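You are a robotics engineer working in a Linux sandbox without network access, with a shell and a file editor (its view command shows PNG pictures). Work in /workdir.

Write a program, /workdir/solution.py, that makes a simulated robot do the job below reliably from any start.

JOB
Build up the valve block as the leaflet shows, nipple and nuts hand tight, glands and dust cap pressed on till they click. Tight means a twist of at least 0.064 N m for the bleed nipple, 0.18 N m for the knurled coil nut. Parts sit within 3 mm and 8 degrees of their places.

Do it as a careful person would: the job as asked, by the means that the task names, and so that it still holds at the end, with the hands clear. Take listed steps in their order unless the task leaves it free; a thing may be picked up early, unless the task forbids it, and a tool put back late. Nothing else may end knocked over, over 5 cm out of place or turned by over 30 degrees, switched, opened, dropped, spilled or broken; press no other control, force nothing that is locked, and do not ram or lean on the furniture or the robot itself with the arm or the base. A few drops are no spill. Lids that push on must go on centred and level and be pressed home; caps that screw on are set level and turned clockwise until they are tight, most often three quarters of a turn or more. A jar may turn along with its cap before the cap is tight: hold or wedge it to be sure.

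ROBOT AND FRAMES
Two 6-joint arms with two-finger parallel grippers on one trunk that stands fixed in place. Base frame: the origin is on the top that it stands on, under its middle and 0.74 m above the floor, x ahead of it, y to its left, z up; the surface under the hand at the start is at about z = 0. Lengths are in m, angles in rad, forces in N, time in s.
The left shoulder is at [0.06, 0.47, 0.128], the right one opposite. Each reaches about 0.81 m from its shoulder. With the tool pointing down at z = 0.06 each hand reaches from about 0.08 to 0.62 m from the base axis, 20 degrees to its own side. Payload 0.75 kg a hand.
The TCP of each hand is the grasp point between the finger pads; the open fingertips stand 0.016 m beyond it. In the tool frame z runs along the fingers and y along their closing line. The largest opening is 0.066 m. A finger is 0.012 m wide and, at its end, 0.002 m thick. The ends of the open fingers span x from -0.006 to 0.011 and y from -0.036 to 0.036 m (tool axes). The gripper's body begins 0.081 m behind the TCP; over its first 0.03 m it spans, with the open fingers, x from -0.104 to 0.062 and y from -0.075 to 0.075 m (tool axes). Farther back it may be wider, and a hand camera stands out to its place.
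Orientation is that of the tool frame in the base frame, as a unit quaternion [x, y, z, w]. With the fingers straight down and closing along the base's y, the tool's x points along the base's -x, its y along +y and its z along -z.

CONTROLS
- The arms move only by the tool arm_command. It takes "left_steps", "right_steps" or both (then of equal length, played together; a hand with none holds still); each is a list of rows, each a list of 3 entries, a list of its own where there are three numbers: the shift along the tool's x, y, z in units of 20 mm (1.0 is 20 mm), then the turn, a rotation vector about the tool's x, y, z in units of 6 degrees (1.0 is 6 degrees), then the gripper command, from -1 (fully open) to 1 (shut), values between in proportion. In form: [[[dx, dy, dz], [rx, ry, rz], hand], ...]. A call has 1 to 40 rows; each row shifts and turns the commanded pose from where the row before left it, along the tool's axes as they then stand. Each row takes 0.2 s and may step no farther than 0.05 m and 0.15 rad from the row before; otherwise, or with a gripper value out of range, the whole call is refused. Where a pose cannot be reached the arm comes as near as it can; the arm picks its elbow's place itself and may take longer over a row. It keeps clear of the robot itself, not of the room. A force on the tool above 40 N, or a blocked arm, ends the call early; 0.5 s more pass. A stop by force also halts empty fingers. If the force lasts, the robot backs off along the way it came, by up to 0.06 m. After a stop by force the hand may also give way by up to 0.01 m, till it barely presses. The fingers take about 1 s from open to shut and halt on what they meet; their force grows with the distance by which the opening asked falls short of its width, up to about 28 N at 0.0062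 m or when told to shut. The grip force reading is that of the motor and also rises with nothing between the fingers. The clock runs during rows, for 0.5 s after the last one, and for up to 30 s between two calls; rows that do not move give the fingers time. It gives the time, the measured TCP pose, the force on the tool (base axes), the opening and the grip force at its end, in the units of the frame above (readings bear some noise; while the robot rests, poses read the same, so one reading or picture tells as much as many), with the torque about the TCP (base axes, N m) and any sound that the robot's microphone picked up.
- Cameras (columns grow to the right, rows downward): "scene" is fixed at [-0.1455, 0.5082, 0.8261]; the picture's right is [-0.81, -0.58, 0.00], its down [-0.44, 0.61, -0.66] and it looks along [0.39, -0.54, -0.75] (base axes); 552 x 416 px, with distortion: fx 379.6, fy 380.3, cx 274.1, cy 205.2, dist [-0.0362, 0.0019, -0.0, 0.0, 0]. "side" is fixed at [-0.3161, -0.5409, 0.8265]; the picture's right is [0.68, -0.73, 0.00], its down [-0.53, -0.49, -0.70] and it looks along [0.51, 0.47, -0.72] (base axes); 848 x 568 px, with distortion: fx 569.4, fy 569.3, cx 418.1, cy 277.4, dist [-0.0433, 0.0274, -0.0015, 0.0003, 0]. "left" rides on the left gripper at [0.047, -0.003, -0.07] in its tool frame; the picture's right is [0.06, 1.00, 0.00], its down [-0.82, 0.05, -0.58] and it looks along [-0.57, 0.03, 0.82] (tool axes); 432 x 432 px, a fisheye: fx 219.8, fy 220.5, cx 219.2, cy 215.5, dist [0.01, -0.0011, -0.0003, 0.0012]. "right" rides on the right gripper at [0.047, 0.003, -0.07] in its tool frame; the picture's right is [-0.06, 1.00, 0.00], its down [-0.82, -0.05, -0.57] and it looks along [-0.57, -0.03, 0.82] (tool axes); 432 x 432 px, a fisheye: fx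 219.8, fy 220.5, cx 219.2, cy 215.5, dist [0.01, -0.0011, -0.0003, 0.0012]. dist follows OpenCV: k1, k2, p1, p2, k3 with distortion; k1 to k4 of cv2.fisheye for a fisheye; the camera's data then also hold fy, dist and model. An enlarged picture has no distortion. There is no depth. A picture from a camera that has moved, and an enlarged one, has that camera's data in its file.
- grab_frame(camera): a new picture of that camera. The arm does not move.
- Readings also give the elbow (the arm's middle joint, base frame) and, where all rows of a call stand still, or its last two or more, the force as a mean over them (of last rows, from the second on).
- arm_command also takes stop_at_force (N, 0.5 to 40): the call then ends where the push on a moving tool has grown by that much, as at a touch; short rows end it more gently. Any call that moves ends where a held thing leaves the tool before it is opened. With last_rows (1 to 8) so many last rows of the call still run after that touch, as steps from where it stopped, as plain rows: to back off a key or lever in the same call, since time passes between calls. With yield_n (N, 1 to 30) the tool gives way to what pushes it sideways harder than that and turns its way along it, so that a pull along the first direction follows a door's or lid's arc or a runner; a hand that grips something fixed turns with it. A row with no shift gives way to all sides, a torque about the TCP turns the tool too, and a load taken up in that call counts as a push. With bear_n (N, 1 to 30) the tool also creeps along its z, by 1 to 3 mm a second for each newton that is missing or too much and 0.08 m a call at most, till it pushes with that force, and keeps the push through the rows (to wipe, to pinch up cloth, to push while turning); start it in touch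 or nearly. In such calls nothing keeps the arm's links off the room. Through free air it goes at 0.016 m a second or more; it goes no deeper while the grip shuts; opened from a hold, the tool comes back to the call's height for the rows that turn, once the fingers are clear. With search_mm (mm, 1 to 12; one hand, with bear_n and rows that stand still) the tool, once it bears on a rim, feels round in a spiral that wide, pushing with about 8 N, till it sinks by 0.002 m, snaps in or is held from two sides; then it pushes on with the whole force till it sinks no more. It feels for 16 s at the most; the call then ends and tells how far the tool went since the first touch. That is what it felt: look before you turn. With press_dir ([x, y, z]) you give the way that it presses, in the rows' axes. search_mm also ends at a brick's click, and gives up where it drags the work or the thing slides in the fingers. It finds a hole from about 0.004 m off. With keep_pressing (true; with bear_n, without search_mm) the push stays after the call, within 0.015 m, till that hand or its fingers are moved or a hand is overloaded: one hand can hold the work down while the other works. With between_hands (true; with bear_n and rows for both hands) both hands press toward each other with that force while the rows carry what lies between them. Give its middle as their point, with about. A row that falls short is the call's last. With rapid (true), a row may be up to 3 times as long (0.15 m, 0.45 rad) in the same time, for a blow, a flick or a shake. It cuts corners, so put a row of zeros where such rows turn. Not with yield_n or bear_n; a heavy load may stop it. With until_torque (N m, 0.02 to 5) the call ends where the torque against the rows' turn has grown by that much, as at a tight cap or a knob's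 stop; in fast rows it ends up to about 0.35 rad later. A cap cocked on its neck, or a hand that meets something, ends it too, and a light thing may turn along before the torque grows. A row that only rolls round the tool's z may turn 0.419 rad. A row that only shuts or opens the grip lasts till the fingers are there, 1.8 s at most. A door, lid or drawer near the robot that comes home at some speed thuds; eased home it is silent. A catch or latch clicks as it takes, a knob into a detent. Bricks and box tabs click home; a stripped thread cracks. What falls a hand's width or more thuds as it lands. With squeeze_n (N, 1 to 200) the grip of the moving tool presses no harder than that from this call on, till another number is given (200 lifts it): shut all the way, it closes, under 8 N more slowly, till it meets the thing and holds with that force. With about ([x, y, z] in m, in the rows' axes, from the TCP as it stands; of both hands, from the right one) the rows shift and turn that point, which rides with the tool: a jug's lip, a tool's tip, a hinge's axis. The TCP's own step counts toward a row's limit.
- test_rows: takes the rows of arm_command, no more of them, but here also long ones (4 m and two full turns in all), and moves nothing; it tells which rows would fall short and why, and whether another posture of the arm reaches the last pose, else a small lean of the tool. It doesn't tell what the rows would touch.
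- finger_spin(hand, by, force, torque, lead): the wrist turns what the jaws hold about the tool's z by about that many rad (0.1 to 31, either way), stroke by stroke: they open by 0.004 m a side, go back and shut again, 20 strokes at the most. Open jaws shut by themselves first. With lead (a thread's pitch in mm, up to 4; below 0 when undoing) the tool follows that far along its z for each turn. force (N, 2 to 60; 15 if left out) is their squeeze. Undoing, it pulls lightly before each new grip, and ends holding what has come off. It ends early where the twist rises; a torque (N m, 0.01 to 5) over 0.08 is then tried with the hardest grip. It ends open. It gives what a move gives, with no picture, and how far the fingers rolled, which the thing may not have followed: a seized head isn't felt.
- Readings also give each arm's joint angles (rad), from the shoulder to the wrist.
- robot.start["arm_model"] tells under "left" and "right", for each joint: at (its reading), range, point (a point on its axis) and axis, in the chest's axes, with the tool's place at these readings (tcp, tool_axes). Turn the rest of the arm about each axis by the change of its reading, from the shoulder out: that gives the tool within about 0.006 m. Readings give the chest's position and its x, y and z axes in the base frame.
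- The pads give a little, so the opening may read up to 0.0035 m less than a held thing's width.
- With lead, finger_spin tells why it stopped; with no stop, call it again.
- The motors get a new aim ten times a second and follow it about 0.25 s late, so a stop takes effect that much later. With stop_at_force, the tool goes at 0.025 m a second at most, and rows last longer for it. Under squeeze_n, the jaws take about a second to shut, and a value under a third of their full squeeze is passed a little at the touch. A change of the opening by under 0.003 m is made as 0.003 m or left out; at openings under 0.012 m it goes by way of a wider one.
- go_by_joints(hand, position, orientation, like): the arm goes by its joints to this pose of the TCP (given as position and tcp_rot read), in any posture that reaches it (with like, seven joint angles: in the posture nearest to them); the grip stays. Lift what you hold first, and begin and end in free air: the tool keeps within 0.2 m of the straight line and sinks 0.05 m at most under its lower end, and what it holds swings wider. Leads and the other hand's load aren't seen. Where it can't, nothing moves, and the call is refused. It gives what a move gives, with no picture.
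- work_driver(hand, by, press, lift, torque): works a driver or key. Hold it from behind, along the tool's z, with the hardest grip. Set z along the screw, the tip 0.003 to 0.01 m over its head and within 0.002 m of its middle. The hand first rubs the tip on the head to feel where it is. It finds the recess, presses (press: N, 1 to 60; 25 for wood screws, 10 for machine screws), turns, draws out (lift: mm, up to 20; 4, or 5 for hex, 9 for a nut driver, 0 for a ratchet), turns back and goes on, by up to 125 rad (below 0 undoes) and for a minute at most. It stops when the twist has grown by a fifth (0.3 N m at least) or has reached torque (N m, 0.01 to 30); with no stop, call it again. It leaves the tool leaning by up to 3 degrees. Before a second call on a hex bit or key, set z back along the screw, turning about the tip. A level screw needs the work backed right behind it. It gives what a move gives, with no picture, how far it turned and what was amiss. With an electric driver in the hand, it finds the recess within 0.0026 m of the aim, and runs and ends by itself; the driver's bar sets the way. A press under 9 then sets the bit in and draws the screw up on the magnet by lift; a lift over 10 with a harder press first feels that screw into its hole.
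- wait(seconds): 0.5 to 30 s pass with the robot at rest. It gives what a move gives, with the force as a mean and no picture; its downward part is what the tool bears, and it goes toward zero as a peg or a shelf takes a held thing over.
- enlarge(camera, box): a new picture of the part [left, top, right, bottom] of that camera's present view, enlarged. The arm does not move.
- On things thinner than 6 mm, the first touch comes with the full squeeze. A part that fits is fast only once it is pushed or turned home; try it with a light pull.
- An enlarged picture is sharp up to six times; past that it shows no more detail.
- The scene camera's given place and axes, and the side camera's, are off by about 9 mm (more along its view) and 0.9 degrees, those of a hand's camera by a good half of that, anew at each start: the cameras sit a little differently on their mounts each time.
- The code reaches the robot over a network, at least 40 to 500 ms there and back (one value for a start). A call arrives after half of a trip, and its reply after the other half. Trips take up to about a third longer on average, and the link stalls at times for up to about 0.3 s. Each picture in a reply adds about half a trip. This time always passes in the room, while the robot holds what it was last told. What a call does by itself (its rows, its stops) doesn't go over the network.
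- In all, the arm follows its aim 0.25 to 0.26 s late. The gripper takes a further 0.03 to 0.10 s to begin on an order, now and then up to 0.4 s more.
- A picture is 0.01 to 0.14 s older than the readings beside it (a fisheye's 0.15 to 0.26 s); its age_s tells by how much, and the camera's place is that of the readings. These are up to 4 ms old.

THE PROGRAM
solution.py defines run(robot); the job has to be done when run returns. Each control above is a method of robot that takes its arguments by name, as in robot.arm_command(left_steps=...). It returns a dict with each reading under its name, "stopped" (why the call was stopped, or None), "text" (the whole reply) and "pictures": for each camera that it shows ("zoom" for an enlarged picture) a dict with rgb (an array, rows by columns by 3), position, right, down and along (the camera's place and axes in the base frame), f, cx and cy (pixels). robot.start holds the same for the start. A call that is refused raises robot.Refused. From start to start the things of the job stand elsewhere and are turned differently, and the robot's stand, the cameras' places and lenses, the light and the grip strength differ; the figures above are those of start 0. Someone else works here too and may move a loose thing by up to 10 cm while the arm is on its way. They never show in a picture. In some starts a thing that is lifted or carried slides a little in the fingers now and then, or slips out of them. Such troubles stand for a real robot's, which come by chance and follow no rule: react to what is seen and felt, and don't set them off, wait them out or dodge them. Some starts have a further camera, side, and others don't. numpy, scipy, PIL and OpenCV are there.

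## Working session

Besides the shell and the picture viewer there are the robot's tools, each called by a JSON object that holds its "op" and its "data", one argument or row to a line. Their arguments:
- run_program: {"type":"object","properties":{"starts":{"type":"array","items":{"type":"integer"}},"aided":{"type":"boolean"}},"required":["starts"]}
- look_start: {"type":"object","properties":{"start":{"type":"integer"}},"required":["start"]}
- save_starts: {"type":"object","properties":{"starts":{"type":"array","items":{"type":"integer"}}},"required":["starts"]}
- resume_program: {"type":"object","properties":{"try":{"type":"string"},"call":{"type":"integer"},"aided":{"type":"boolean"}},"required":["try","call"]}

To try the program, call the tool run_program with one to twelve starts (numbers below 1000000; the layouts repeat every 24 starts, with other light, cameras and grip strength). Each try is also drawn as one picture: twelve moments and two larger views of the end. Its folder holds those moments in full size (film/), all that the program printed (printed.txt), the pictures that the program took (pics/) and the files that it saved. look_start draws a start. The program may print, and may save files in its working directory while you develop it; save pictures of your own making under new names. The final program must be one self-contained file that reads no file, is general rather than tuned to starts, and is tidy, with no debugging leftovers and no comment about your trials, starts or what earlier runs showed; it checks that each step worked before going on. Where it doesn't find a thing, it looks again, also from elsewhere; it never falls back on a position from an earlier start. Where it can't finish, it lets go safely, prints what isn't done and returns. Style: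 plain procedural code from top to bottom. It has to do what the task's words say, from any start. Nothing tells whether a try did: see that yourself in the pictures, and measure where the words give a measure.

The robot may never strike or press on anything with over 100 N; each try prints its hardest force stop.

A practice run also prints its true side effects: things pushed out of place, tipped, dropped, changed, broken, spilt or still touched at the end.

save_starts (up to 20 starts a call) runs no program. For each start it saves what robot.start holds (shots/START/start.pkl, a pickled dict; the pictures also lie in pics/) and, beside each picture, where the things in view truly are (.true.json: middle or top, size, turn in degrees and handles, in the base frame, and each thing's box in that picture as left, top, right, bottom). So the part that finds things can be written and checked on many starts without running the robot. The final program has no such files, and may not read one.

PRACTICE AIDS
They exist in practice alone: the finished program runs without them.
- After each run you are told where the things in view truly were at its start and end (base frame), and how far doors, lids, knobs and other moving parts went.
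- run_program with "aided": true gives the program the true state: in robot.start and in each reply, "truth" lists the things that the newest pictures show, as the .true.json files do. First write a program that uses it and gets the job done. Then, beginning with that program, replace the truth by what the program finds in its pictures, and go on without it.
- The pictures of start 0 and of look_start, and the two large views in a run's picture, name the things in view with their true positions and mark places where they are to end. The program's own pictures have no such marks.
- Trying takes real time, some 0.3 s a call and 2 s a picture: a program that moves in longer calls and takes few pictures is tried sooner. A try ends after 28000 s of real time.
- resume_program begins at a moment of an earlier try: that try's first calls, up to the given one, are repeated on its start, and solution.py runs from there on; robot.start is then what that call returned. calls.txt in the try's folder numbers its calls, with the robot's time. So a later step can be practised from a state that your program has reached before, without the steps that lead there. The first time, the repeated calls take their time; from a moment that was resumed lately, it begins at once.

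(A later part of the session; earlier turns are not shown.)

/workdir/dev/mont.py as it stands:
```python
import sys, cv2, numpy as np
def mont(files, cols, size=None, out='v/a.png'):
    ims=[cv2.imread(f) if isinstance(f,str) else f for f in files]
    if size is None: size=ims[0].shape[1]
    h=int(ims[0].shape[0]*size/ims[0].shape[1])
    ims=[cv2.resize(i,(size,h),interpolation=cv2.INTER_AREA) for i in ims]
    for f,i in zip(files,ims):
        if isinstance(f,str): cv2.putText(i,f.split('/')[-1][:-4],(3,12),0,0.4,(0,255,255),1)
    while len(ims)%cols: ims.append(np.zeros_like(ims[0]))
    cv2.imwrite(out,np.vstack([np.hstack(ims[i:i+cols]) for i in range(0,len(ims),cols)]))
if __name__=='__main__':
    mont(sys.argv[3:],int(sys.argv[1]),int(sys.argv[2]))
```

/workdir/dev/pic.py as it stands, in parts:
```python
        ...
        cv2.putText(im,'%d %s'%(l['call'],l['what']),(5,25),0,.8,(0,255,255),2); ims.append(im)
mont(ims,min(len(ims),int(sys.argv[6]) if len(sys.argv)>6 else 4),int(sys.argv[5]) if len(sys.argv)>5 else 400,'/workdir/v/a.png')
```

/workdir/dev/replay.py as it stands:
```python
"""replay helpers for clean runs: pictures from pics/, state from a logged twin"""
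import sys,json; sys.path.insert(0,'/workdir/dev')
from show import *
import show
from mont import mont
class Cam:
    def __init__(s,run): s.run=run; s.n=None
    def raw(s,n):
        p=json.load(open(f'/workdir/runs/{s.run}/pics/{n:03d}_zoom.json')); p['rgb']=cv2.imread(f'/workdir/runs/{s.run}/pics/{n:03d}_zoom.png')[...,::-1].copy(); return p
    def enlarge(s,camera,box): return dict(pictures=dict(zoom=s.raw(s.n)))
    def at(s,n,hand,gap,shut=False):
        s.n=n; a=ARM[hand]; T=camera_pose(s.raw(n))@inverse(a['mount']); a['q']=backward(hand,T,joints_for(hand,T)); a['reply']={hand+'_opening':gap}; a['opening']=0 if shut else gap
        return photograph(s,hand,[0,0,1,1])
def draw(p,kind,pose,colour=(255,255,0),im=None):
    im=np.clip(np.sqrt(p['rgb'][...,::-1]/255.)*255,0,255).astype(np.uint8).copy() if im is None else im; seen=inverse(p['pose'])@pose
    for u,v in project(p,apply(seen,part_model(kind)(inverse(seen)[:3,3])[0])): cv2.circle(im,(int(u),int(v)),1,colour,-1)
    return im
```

```bash
cd /workdir; ls runs/038_start22/film | tail -4; python3 - <<'E'
import cv2,numpy as np,glob
I=[]
for r in ('031_start18','031_start19','031_start20','038_start22','038_start23','038_start261','038_start281'):
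    f=sorted(glob.glob(f'/workdir/runs/{r}/pics/*_zoom.png'),key=lambda s:int(s.split('/')[-1].split('_')[0]))[-1]
    im=cv2.resize(cv2.imread(f),(400,400)); cv2.putText(im,r,(5,20),0,.6,(0,255,255),2)
    g=sorted(glob.glob(f'/workdir/runs/{r}/film/*'))[-1]; e=cv2.imread(g); h,w=e.shape[:2]; e=cv2.resize(e,(400,int(400*h/w)))
    I.append(np.vstack([im,e]))
I.append(np.zeros_like(I[0]))
cv2.imwrite('/workdir/v/a.png',np.vstack([np.hstack(I[:4]),np.hstack(I[4:])]))
E
```

```text
08_944s.png
09_1163s.png
10_1361s.png
11_1663s.png
```

View /workdir/v/a.png

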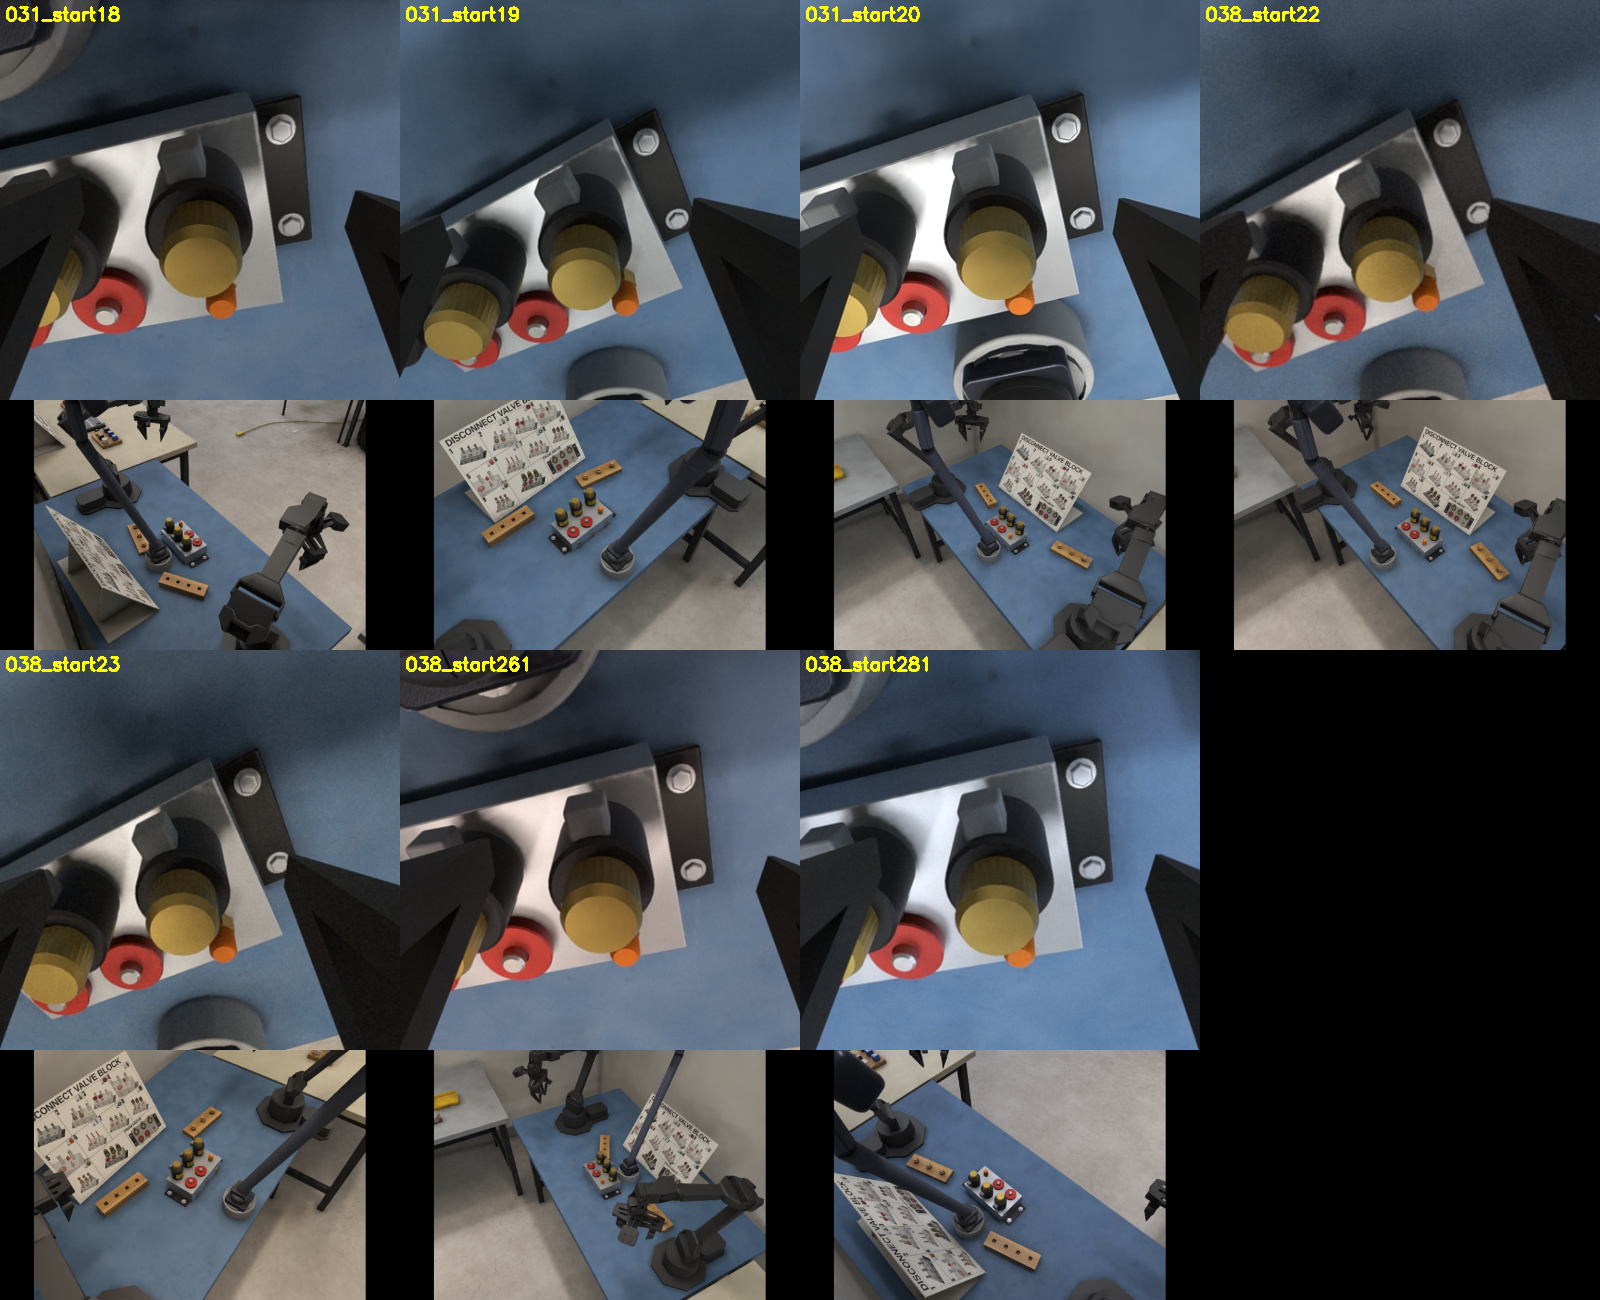

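{"op": "run_program", "data": {
  "starts": [240,243,244,246,250,252]
}}

```text
start 240: the program ran to its end; ended at 1929 s after 979 calls; force stops 0; side effects: none; picture: runs/039_start240/film.png
truly, at the start (base frame, m): piston middle [0.083, 0.174, 0.025], turned -103.0 degrees; piston middle [0.069, 0.245, 0.025], turned -79.0 degrees; valve plunger middle [0.283, 0.318, 0.035], turned -111.0 degrees; coil seal middle [0.295, -0.215, 0.033], turned -83.0 degrees; solenoid coil middle [0.255, -0.061, 0.02], turned -88.0 degrees; valve plunger middle [0.269, 0.281, 0.035], turned -111.0 degrees; coil seal middle [0.302, -0.27, 0.033], turned -83.0 degrees; solenoid coil middle [0.199, -0.264, 0.02], turned -93.0 degrees; valve plunger middle [0.254, 0.243, 0.035], turned -111.0 degrees; coil seal middle [0.308, -0.326, 0.033], turned -83.0 degrees; solenoid coil middle [0.14, -0.347, 0.02], turned -58.0 degrees; piston gland middle [0.115, 0.108, 0.009], turned -82.0 degrees; piston gland middle [0.141, 0.284, 0.009], turned -67.0 degrees; bleed nipple middle [0.24, 0.206, 0.037], turned -111.0 degrees; dust cap middle [0.076, 0.287, 0.008], turned -119.0 degrees; knurled coil nut middle [0.128, -0.256, 0.011], turned -117.0 degrees
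truly, at the end (base frame, m): piston middle [0.15, 0.041, 0.043], turned -29.0 degrees; piston middle [0.15, -0.013, 0.043], turned -18.0 degrees; valve plunger middle [0.2, -0.073, 0.089], turned -114.0 degrees; coil seal middle [0.201, 0.043, 0.052], turned -116.0 degrees; solenoid coil middle [0.205, -0.072, 0.075], turned -90.0 degrees; valve plunger middle [0.2, -0.015, 0.089], turned -145.0 degrees; coil seal middle [0.2, -0.074, 0.052], turned -68.0 degrees; solenoid coil middle [0.206, 0.043, 0.075], turned -92.0 degrees; valve plunger middle [0.2, 0.043, 0.089], turned -125.0 degrees; coil seal middle [0.2, -0.015, 0.052], turned -23.0 degrees; solenoid coil middle [0.205, -0.015, 0.075], turned -90.0 degrees; piston gland middle [0.15, -0.013, 0.052], turned -63.0 degrees; piston gland middle [0.15, 0.041, 0.052], turned -156.0 degrees; bleed nipple middle [0.15, -0.071, 0.057], turned -180.0 degrees; dust cap middle [0.15, -0.071, 0.07], turned -100.0 degrees; knurled coil nut middle [0.2, 0.043, 0.106], turned 76.0 degrees
All parts are fitted.

start 243: the program ran to its end; ended at 1838 s after 1038 calls; force stops 0; side effects: none; picture: runs/039_start243/film.png
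truly, at the start (base frame, m): piston middle [0.197, -0.099, 0.025], turned 68.0 degrees; piston middle [0.265, -0.308, 0.025], turned 54.0 degrees; valve plunger middle [0.044, -0.271, 0.035], turned 107.0 degrees; coil seal middle [0.066, 0.217, 0.033], turned 127.0 degrees; solenoid coil middle [0.196, 0.091, 0.02], turned 63.0 degrees; valve plunger middle [0.032, -0.233, 0.035], turned 107.0 degrees; coil seal middle [0.032, 0.261, 0.033], turned 127.0 degrees; solenoid coil middle [0.272, 0.077, 0.02], turned 94.0 degrees; valve plunger middle [0.02, -0.194, 0.035], turned 107.0 degrees; coil seal middle [-0.002, 0.305, 0.033], turned 127.0 degrees; solenoid coil middle [0.169, 0.251, 0.02], turned 67.0 degrees; piston gland middle [0.264, -0.209, 0.009], turned 104.0 degrees; piston gland middle [0.155, -0.248, 0.009], turned 52.0 degrees; bleed nipple middle [0.009, -0.156, 0.037], turned 107.0 degrees; dust cap middle [0.252, -0.361, 0.008], turned 129.0 degrees; knurled coil nut middle [0.137, 0.164, 0.011], turned 79.0 degrees
truly, at the end (base frame, m): piston middle [0.15, -0.037, 0.043], turned 98.0 degrees; piston middle [0.15, -0.091, 0.043], turned 76.0 degrees; valve plunger middle [0.1, 0.023, 0.089], turned 104.0 degrees; coil seal middle [0.1, -0.093, 0.052], turned 142.0 degrees; solenoid coil middle [0.095, -0.093, 0.075], turned 90.0 degrees; valve plunger middle [0.1, -0.035, 0.089], turned 92.0 degrees; coil seal middle [0.1, 0.023, 0.052], turned 124.0 degrees; solenoid coil middle [0.095, -0.035, 0.075], turned 91.0 degrees; valve plunger middle [0.1, -0.093, 0.089], turned 89.0 degrees; coil seal middle [0.1, -0.035, 0.052], turned -160.0 degrees; solenoid coil middle [0.095, 0.023, 0.075], turned 90.0 degrees; piston gland middle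 [0.15, -0.091, 0.052], turned 119.0 degrees; piston gland middle [0.15, -0.037, 0.052], turned 53.0 degrees; bleed nipple middle [0.15, 0.021, 0.057], turned 63.0 degrees; dust cap middle [0.15, 0.021, 0.07], turned 164.0 degrees; knurled coil nut middle [0.1, -0.035, 0.106], turned -112.0 degrees
piston: it has been moved
All parts are fitted.

start 244: the program ran to its end; ended at 1733 s after 1000 calls; force stops 0; side effects: none; picture: runs/039_start244/film.png
truly, at the start (base frame, m): piston middle [0.107, 0.044, 0.025], turned -113.0 degrees; piston middle [-0.016, 0.126, 0.025], turned -119.0 degrees; valve plunger middle [0.219, 0.199, 0.035], turned -76.0 degrees; coil seal middle [0.296, -0.161, 0.033], turned -93.0 degrees; solenoid coil middle [0.163, -0.198, 0.02], turned -114.0 degrees; valve plunger middle [0.229, 0.16, 0.035], turned -76.0 degrees; coil seal middle [0.293, -0.216, 0.033], turned -93.0 degrees; solenoid coil middle [0.148, -0.265, 0.02], turned -85.0 degrees; valve plunger middle [0.238, 0.121, 0.035], turned -76.0 degrees; coil seal middle [0.29, -0.272, 0.033], turned -93.0 degrees; solenoid coil middle [0.172, -0.336, 0.02], turned -102.0 degrees; piston gland middle [0.069, 0.172, 0.009], turned -87.0 degrees; piston gland middle [0.077, 0.239, 0.009], turned -88.0 degrees; bleed nipple middle [0.248, 0.082, 0.037], turned -76.0 degrees; dust cap middle [0.023, 0.232, 0.008], turned -80.0 degrees; knurled coil nut middle [0.092, -0.248, 0.011], turned -85.0 degrees
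truly, at the end (base frame, m): piston middle [0.15, -0.013, 0.043], turned -114.0 degrees; piston middle [0.15, 0.041, 0.043], turned -76.0 degrees; valve plunger middle [0.2, -0.015, 0.089], turned -88.0 degrees; coil seal middle [0.2, 0.043, 0.052], turned -154.0 degrees; solenoid coil middle [0.205, 0.044, 0.075], turned -90.0 degrees; valve plunger middle [0.2, 0.043, 0.089], turned -75.0 degrees; coil seal middle [0.2, -0.015, 0.052], turned -168.0 degrees; solenoid coil middle [0.205, -0.014, 0.075], turned -89.0 degrees; valve plunger middle [0.2, -0.073, 0.089], turned -88.0 degrees; coil seal middle [0.2, -0.072, 0.052], turned -80.0 degrees; solenoid coil middle [0.205, -0.073, 0.075], turned -91.0 degrees; piston gland middle [0.15, 0.041, 0.052], turned -102.0 degrees; piston gland middle [0.15, -0.013, 0.052], turned -104.0 degrees; bleed nipple middle [0.15, -0.071, 0.057], turned -120.0 degrees; dust cap middle [0.15, -0.071, 0.07], turned -31.0 degrees; knurled coil nut middle [0.2, 0.043, 0.106], turned 97.0 degrees
All parts are fitted.

start 246: the program ran to its end; ended at 1874 s after 1026 calls; force stops 3, the hardest at 40 N; side effects: none; picture: runs/039_start246/film.png
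truly, at the start (base frame, m): piston middle [-0.002, 0.152, 0.025], turned -97.0 degrees; piston middle [0.065, 0.208, 0.025], turned -110.0 degrees; valve plunger middle [0.325, 0.195, 0.035], turned -89.0 degrees; coil seal middle [0.336, -0.148, 0.033], turned -98.0 degrees; solenoid coil middle [0.116, -0.145, 0.02], turned -126.0 degrees; valve plunger middle [0.325, 0.155, 0.035], turned -89.0 degrees; coil seal middle [0.327, -0.203, 0.033], turned -98.0 degrees; solenoid coil middle [0.204, -0.202, 0.02], turned -99.0 degrees; valve plunger middle [0.326, 0.115, 0.035], turned -89.0 degrees; coil seal middle [0.319, -0.259, 0.033], turned -98.0 degrees; solenoid coil middle [0.196, -0.28, 0.02], turned -89.0 degrees; piston gland middle [0.24, 0.137, 0.009], turned -56.0 degrees; piston gland middle [0.15, 0.163, 0.009], turned -60.0 degrees; bleed nipple middle [0.327, 0.075, 0.037], turned -89.0 degrees; dust cap middle [-0.003, 0.295, 0.008], turned -85.0 degrees; knurled coil nut middle [0.06, -0.06, 0.011], turned -75.0 degrees
truly, at the end (base frame, m): piston middle [0.15, -0.013, 0.043], turned -82.0 degrees; piston middle [0.15, 0.041, 0.043], turned -51.0 degrees; valve plunger middle [0.2, -0.073, 0.089], turned -113.0 degrees; coil seal middle [0.2, 0.043, 0.052], turned -118.0 degrees; solenoid coil middle [0.205, -0.074, 0.075], turned -93.0 degrees; valve plunger middle [0.2, -0.015, 0.089], turned -102.0 degrees; coil seal middle [0.2, -0.015, 0.052], turned -161.0 degrees; solenoid coil middle [0.205, -0.015, 0.075], turned -90.0 degrees; valve plunger middle [0.2, 0.043, 0.089], turned -103.0 degrees; coil seal middle [0.2, -0.073, 0.052], turned -70.0 degrees; solenoid coil middle [0.206, 0.043, 0.075], turned -92.0 degrees; piston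 gland middle [0.15, -0.013, 0.052], turned -41.0 degrees; piston gland middle [0.15, 0.041, 0.052], turned -75.0 degrees; bleed nipple middle [0.15, -0.071, 0.057], turned 180.0 degrees; dust cap middle [0.15, -0.071, 0.07], turned -6.0 degrees; knurled coil nut middle [0.2, -0.073, 0.106], turned 110.0 degrees
nut: stopped in row 5 (right hand): the force on the tool passed its limit at 40 N (the readings are from after the stop); the commanded pose is now the measured one
nut: stopped in row 6 (right hand): the force on the tool passed its limit at 40 N (the readings are from after the stop); the commanded pose is now the measured one
nut: stopped in row 4 (right hand): the force on the tool passed its limit at 40 N (the readings are from after the stop); the commanded pose is now the measured one
All parts are fitted.

start 250: the program ran to its end; ended at 1733 s after 996 calls; force stops 0; side effects: none; picture: runs/039_start250/film.png
truly, at the start (base frame, m): piston middle [0.105, 0.088, 0.025], turned -104.0 degrees; piston middle [0.017, 0.161, 0.025], turned -86.0 degrees; valve plunger middle [0.247, 0.283, 0.035], turned -103.0 degrees; coil seal middle [0.382, -0.219, 0.033], turned -123.0 degrees; solenoid coil middle [0.249, -0.099, 0.02], turned -94.0 degrees; valve plunger middle [0.238, 0.244, 0.035], turned -103.0 degrees; coil seal middle [0.352, -0.266, 0.033], turned -123.0 degrees; solenoid coil middle [0.192, -0.279, 0.02], turned -97.0 degrees; valve plunger middle [0.229, 0.205, 0.035], turned -103.0 degrees; coil seal middle [0.321, -0.313, 0.033], turned -123.0 degrees; solenoid coil middle [0.116, -0.231, 0.02], turned -75.0 degrees; piston gland middle [0.086, 0.189, 0.009], turned -73.0 degrees; piston gland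 middle [0.115, 0.273, 0.009], turned -87.0 degrees; bleed nipple middle [0.219, 0.166, 0.037], turned -103.0 degrees; dust cap middle [0.16, 0.205, 0.008], turned -97.0 degrees; knurled coil nut middle [0.048, -0.083, 0.011], turned -94.0 degrees
truly, at the end (base frame, m): piston middle [0.15, -0.013, 0.043], turned -74.0 degrees; piston middle [0.15, 0.041, 0.043], turned 4.0 degrees; valve plunger middle [0.2, -0.073, 0.089], turned -133.0 degrees; coil seal middle [0.2, -0.073, 0.052], turned -93.0 degrees; solenoid coil middle [0.205, -0.072, 0.075], turned -89.0 degrees; valve plunger middle [0.2, -0.015, 0.089], turned -87.0 degrees; coil seal middle [0.2, 0.043, 0.052], turned -123.0 degrees; solenoid coil middle [0.205, 0.042, 0.075], turned -90.0 degrees; valve plunger middle [0.2, 0.043, 0.089], turned -101.0 degrees; coil seal middle [0.2, -0.014, 0.052], turned -126.0 degrees; solenoid coil middle [0.206, -0.015, 0.075], turned -91.0 degrees; piston gland middle [0.15, -0.013, 0.052], turned -44.0 degrees; piston gland middle [0.15, 0.041, 0.052], turned -118.0 degrees; bleed nipple middle [0.15, -0.071, 0.057], turned -120.0 degrees; dust cap middle [0.15, -0.071, 0.07], turned -80.0 degrees; knurled coil nut middle [0.2, -0.073, 0.106], turned 100.0 degrees
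All parts are fitted.

start 252: the program ran to its end; ended at 1878 s after 1120 calls; force stops 0; side effects: none; picture: runs/039_start252/film.png
truly, at the start (base frame, m): piston middle [0.279, -0.09, 0.025], turned 119.0 degrees; piston middle [0.248, -0.237, 0.025], turned 85.0 degrees; valve plunger middle [0.017, -0.278, 0.035], turned 103.0 degrees; coil seal middle [-0.003, 0.202, 0.033], turned 95.0 degrees; solenoid coil middle [0.109, 0.184, 0.02], turned 65.0 degrees; valve plunger middle [0.009, -0.239, 0.035], turned 103.0 degrees; coil seal middle [-0.008, 0.258, 0.033], turned 95.0 degrees; solenoid coil middle [0.192, 0.164, 0.02], turned 66.0 degrees; valve plunger middle [0.0, -0.2, 0.035], turned 103.0 degrees; coil seal middle [-0.013, 0.313, 0.033], turned 95.0 degrees; solenoid coil middle [0.16, 0.351, 0.02], turned 68.0 degrees; piston gland middle [0.195, -0.178, 0.009], turned 116.0 degrees; piston gland middle [0.112, -0.219, 0.009], turned 65.0 degrees; bleed nipple middle [-0.009, -0.161, 0.037], turned 103.0 degrees; dust cap middle [0.117, -0.34, 0.008], turned 69.0 degrees; knurled coil nut middle [0.319, 0.157, 0.011], turned 118.0 degrees
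truly, at the end (base frame, m): piston middle [0.15, -0.041, 0.043], turned 104.0 degrees; piston middle [0.15, 0.013, 0.043], turned 63.0 degrees; valve plunger middle [0.1, 0.073, 0.089], turned 75.0 degrees; coil seal middle [0.1, -0.043, 0.052], turned 64.0 degrees; solenoid coil middle [0.095, 0.016, 0.075], turned 89.0 degrees; valve plunger middle [0.1, 0.015, 0.089], turned 86.0 degrees; coil seal middle [0.1, 0.015, 0.052], turned -175.0 degrees; solenoid coil middle [0.094, 0.073, 0.075], turned 91.0 degrees; valve plunger middle [0.1, -0.043, 0.089], turned 86.0 degrees; coil seal middle [0.1, 0.073, 0.052], turned 152.0 degrees; solenoid coil middle [0.095, -0.044, 0.075], turned 93.0 degrees; piston gland middle [0.15, -0.041, 0.052], turned 101.0 degrees; piston gland middle [0.15, 0.013, 0.052], turned 51.0 degrees; bleed nipple middle [0.15, 0.071, 0.057], turned 60.0 degrees; dust cap middle [0.15, 0.071, 0.07], turned 15.0 degrees; knurled coil nut middle [0.1, 0.073, 0.106], turned -87.0 degrees
piston: stopped in row 7 (right hand): the held thing left the tool; the commanded pose is now the measured one
coil: it has been moved
All parts are fitted.
```

```bash
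cd /workdir; cmp solution.py dev/final_d.py && echo same; python3 - <<'E'
import cv2,numpy as np,glob
I=[]
for r in ('039_start240','039_start243','039_start244','039_start246','039_start250','039_start252'):
    g=sorted(glob.glob(f'/workdir/runs/{r}/film/*'))[-1]; e=cv2.imread(g); h,w=e.shape[:2]; e=cv2.resize(e,(660,int(660*h/w)),interpolation=cv2.INTER_CUBIC); cv2.putText(e,r,(5,20),0,.6,(0,255,255),2); I.append(e)
F=sorted(glob.glob('/workdir/runs/039_start246/pics/*_zoom.png'),key=lambda s:int(s.split('/')[-1].split('_')[0]))
J=[]
for f in F[-27:]:
    im=cv2.resize(cv2.imread(f),(220,220),interpolation=cv2.INTER_AREA); im=np.clip(np.sqrt(im/255.)*255,0,255).astype(np.uint8); cv2.putText(im,f.split('/')[-1].split('_')[0],(5,20),0,.6,(0,255,255),2); J.append(im)
cv2.imwrite('/workdir/v/a.png',np.vstack([np.hstack(I[:3]),np.hstack(I[3:])]+[np.hstack(J[i:i+9]) for i in (0,9,18)]))
E
grep -n -v -E "arm_command$|enlarge$|go_by_joints$|test_rows$" runs/039_start246/calls.txt | head; grep -n -v -E "arm_command$|enlarge$|go_by_joints$|test_rows$" runs/039_start252/calls.txt | head
```

```text
same
```

View /workdir/v/a.png

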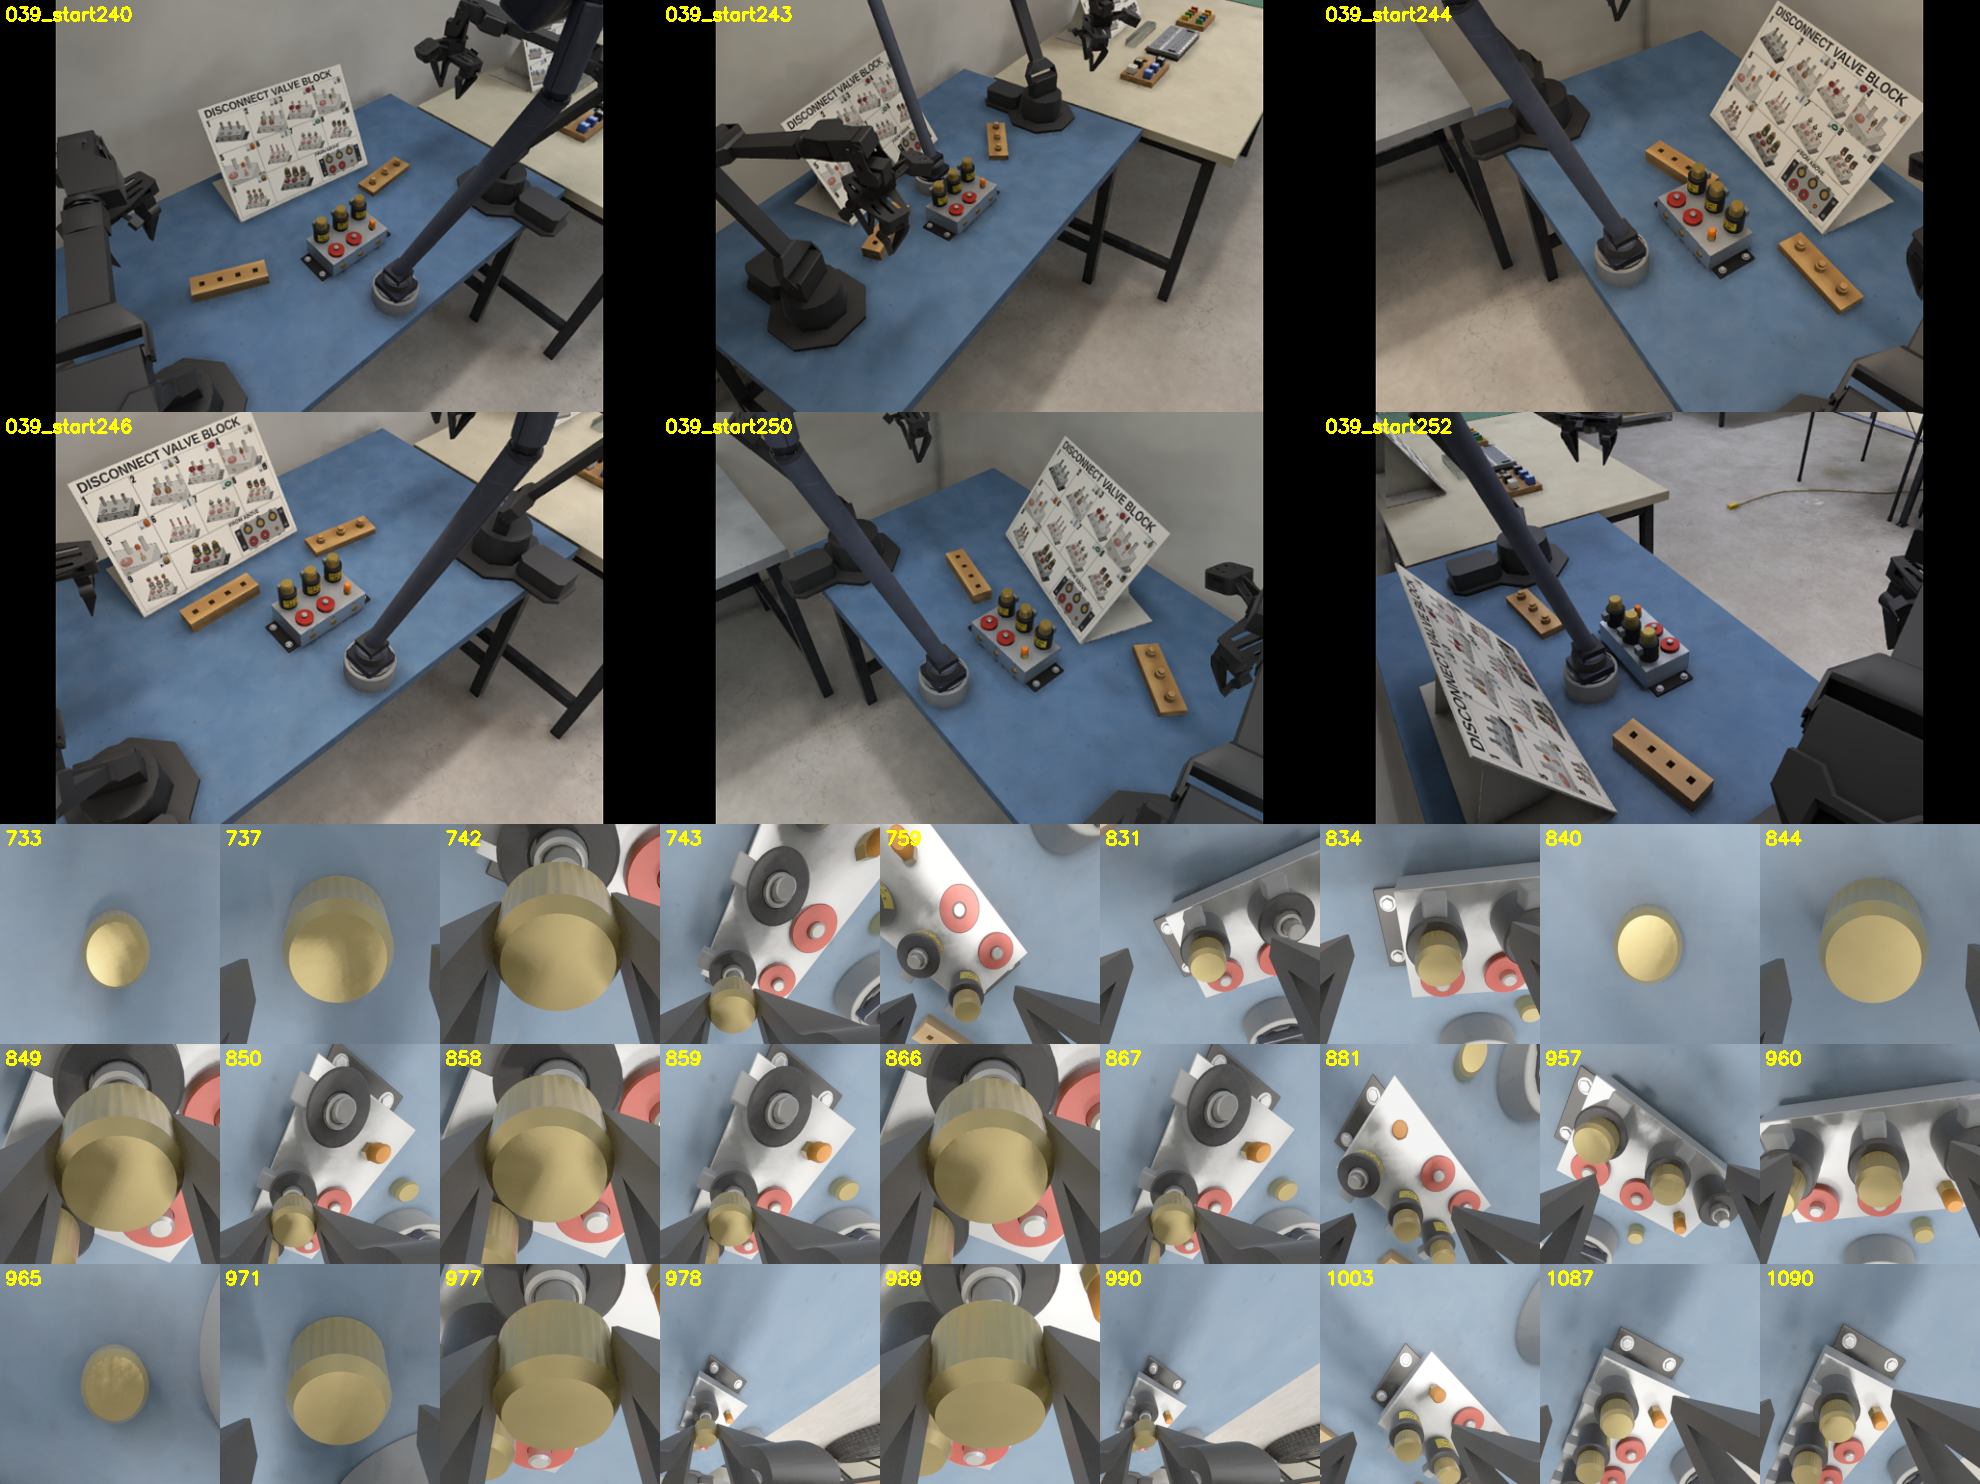

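{"op": "save_starts", "data": {
  "starts": [22,23,261,281,240,243,244,246,250,252]
}}

```text
shots/22: start.pkl, pics/000_scene.true.json, pics/000_right.true.json, pics/000_left.true.json, pics/000_side.true.json
shots/23: start.pkl, pics/000_scene.true.json, pics/000_right.true.json, pics/000_left.true.json, pics/000_side.true.json
shots/261: start.pkl, pics/000_scene.true.json, pics/000_right.true.json, pics/000_left.true.json, pics/000_side.true.json
shots/281: start.pkl, pics/000_scene.true.json, pics/000_right.true.json, pics/000_left.true.json, pics/000_side.true.json
shots/240: start.pkl, pics/000_scene.true.json, pics/000_right.true.json, pics/000_left.true.json, pics/000_side.true.json
shots/243: start.pkl, pics/000_scene.true.json, pics/000_right.true.json, pics/000_left.true.json, pics/000_side.true.json
shots/244: start.pkl, pics/000_scene.true.json, pics/000_right.true.json, pics/000_left.true.json, pics/000_side.true.json
shots/246: start.pkl, pics/000_scene.true.json, pics/000_right.true.json, pics/000_left.true.json, pics/000_side.true.json
shots/250: start.pkl, pics/000_scene.true.json, pics/000_right.true.json, pics/000_left.true.json, pics/000_side.true.json
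shots/252: start.pkl, pics/000_scene.true.json, pics/000_right.true.json, pics/000_left.true.json, pics/000_side.true.json
```

```bash
cd /workdir && cmp solution.py dev/final_d.py && echo same && wc -l solution.py && python3 -m py_compile solution.py && echo compiled && grep -nE "open\(|truth|pickle|imwrite|\.save\(|np\.load|start [0-9]|trial|debug" solution.py | head -20; ls -d */ | head -30; ls -d */03[89]* 2>/dev/null
```

```text
same
2212 solution.py
compiled
__pycache__/
dev/
pics/
runs/
shots/
src/
start0/
v/
runs/038_start22
runs/038_start23
runs/038_start261
runs/038_start281
runs/039_start240
runs/039_start243
runs/039_start244
runs/039_start246
runs/039_start250
runs/039_start252
```

```bash
cd /workdir && for d in $(find . -maxdepth 2 -type d \( -name '038_*' -o -name '039_*' \) | sort); do echo "=== $d"; ls $d | tr '\n' ' '; echo; cat $d/printed.txt | tail -30; done; cat dev/replay2.py | head -60
```

```text
=== ./runs/038_start22
calls.txt film film.png pics printed.txt solution.py 
All parts are fitted.
=== ./runs/038_start23
calls.txt film film.png pics printed.txt solution.py 
cap: it has been moved
All parts are fitted.
=== ./runs/038_start261
calls.txt film film.png pics printed.txt solution.py 
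gland: it has been moved
All parts are fitted.
=== ./runs/038_start281
calls.txt film film.png pics printed.txt solution.py 
All parts are fitted.
=== ./runs/039_start240
calls.txt film film.png pics printed.txt solution.py 
All parts are fitted.
=== ./runs/039_start243
calls.txt film film.png pics printed.txt solution.py 
piston: it has been moved
All parts are fitted.
=== ./runs/039_start244
calls.txt film film.png pics printed.txt solution.py 
All parts are fitted.
=== ./runs/039_start246
calls.txt film film.png pics printed.txt solution.py 
nut: stopped in row 5 (right hand): the force on the tool passed its limit at 40 N (the readings are from after the stop); the commanded pose is now the measured one
nut: stopped in row 6 (right hand): the force on the tool passed its limit at 40 N (the readings are from after the stop); the commanded pose is now the measured one
nut: stopped in row 4 (right hand): the force on the tool passed its limit at 40 N (the readings are from after the stop); the commanded pose is now the measured one
All parts are fitted.
=== ./runs/039_start250
calls.txt film film.png pics printed.txt solution.py 
All parts are fitted.
=== ./runs/039_start252
calls.txt film film.png pics printed.txt solution.py 
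piston: stopped in row 7 (right hand): the held thing left the tool; the commanded pose is now the measured one
coil: it has been moved
All parts are fitted.
"""replay a clean run without a twin: calibrate from its own pictures"""
import sys,json,glob; sys.path.insert(0,'/workdir/dev')
from replay import *
import show
def pics(run): return sorted(int(f.split('/')[-1].split('_')[0]) for f in glob.glob(f'/workdir/runs/{run}/pics/*_zoom.png'))
def setup(run,verbose=False):
    D=pickle.load(open(f'/workdir/shots/{run.split("start")[1]}/start.pkl','rb')); learn_arms(D)
    WORLD.clear(); WORLD.update(parts=[],racks=[],decoys=[],used=[],fitted=[],views=[],leaflet=BEHIND_BLOCK,busy='right',kind=None,held=None,clicked=False)
    R=Cam(run); hands=iter(HANDS); hand=None
    for k in pics(run)[:24]:
        p=R.raw(k); level=p['along'][0]>.5 and abs(p['along'][1])<.1 and abs(p['along'][2]+.82)<.03
        first=level and abs(p['position'][2]-.297)<.008 and p['f']<125
        if first: hand=next(hands,None)
        elif level and hand=='right' and abs(p['position'][2]-.31)<.02 and len(WORLD['views'])>12: break
        R.n=k; a=ARM[hand]; T=camera_pose(p)@inverse(a['mount']); a['q']=backward(hand,T,joints_for(hand,T)); a['reply']={hand+'_opening':.066}
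        ok=view_block(R,hand,first)
        if verbose: print(k,hand,first,ok,p['f'],np.round(p['position'],3).tolist())
    return R
```

```bash
cd /workdir && for s in 22 23 261 281 240 243 244 246 250 252; do echo -n "$s: "; ls -d runs/*_start$s | tr '\n' ' '; cmp runs/03[89]_start$s/solution.py solution.py && echo same; done; ls runs | tail -40 | tr '\n' ' '; echo; grep -n "^def " solution.py | awk -F'def ' '{print $2}' | cut -d'(' -f1 | tr '\n' ' '; echo; cat dev/replay.py
```

```text
22: runs/038_start22 same
23: runs/038_start23 same
261: runs/038_start261 same
281: runs/038_start281 same
240: runs/039_start240 same
243: runs/039_start243 same
244: runs/039_start244 same
246: runs/039_start246 same
250: runs/039_start250 same
252: runs/039_start252 same
024_start171 024_start173 024_start175 024_start176 024_start177 025_start171 025_start195 026_start147 026_start149 026_start150 026_start154 027_start149 027_start150 028_start149 028_start150 029_start14 029_start15 029_start16 029_start17 031_start18 031_start19 031_start20 031_start21 033_start21 034_start21 035_start21 035_start45 036_start21 037_start45 037_start69 038_start22 038_start23 038_start261 038_start281 039_start240 039_start243 039_start244 039_start246 039_start250 039_start252 
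size_of height_of rot rot_z rotvec frame upright inverse apply nudged shifted turned yaw_of tilt_of wrap squared_up learn_arms forward pose_gap backward true_tool true_mount bearing heading_of roll_of tool_axes joints_for reach_left within_reach take_reply sag fix_aim steps_between rows_for play joints_allow allowed straight follow go shiver miss_of settle blocked creep point_speeds swung_to take_aim ease bear_down set_fingers colour_gains camera_pose project inside unhidden finger_outline photograph photograph_around circle segment flanks hidden visible posts_of key_edges part_model block_model edge_normals find_edges edge_maps edges_of direction_bins shift_matches best_shift slid fit silhouette least top_view box_points hand_points cylinders_of lowest_of standing_things distance_to distance_to_block distance_to_leaflet clearance discomfort travel viewpoint park make_way block_corners search_block calibrate view_block calibrate_hand extent edge_match turn_match best_turn sunk_of measure colours_of face_match share_of open_table missing_of find_standing find_leaflet middle_of lying snapped known_pixels likeness stencil best_spot best_rest stray_colours find_fallen examine survey_pictures find_all survey spot_of hover_height stands grasp_yaws grasp_pose pose_for cost_at ways_to_take ways_to_fit free_spots resting unrest cost_of_taking_again ways_to_set_down ways_to_move plan look_at_part still_there come_over come_down shut_on holding rise grip held_model near_fits far_fits seal_fits measure_held look_at_held carry let_go set_down picture_of_block block_in foot_height enter lower holds_fast slide_home swing try_to_fit put_in fetch seat_again screwing_pose free_arc screwing_hand tighten face_points tube_is_empty measure_in_place look_at_place is_square inspect is_home persist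 come_free assemble true_up_coil build_up run 
"""replay helpers for clean runs: pictures from pics/, state from a logged twin"""
import sys,json; sys.path.insert(0,'/workdir/dev')
from show import *
import show
from mont import mont
class Cam:
    def __init__(s,run): s.run=run; s.n=None
    def raw(s,n):
        p=json.load(open(f'/workdir/runs/{s.run}/pics/{n:03d}_zoom.json')); p['rgb']=cv2.imread(f'/workdir/runs/{s.run}/pics/{n:03d}_zoom.png')[...,::-1].copy(); return p
    def enlarge(s,camera,box): return dict(pictures=dict(zoom=s.raw(s.n)))
    def at(s,n,hand,gap,shut=False):
        s.n=n; a=ARM[hand]; T=camera_pose(s.raw(n))@inverse(a['mount']); a['q']=backward(hand,T,joints_for(hand,T)); a['reply']={hand+'_opening':gap}; a['opening']=0 if shut else gap
        return photograph(s,hand,[0,0,1,1])
def draw(p,kind,pose,colour=(255,255,0),im=None):
    im=np.clip(np.sqrt(p['rgb'][...,::-1]/255.)*255,0,255).astype(np.uint8).copy() if im is None else im; seen=inverse(p['pose'])@pose
    for u,v in project(p,apply(seen,part_model(kind)(inverse(seen)[:3,3])[0])): cv2.circle(im,(int(u),int(v)),1,colour,-1)
    return im
```

```bash
cd /workdir && sed -n '/^def fit_nut/,$p' solution.py | head -260; ls runs/039_start246/pics | tail -20; ls runs/039_start246/film
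```

```text
867_zoom.json
867_zoom.png
881_zoom.json
881_zoom.png
957_zoom.json
957_zoom.png
960_zoom.json
960_zoom.png
965_zoom.json
965_zoom.png
971_zoom.json
971_zoom.png
977_zoom.json
977_zoom.png
978_zoom.json
978_zoom.png
989_zoom.json
989_zoom.png
990_zoom.json
990_zoom.png
00_0s.png
01_58s.png
02_113s.png
03_182s.png
04_285s.png
05_442s.png
06_680s.png
07_884s.png
08_1092s.png
09_1277s.png
10_1583s.png
11_1874s.png
```

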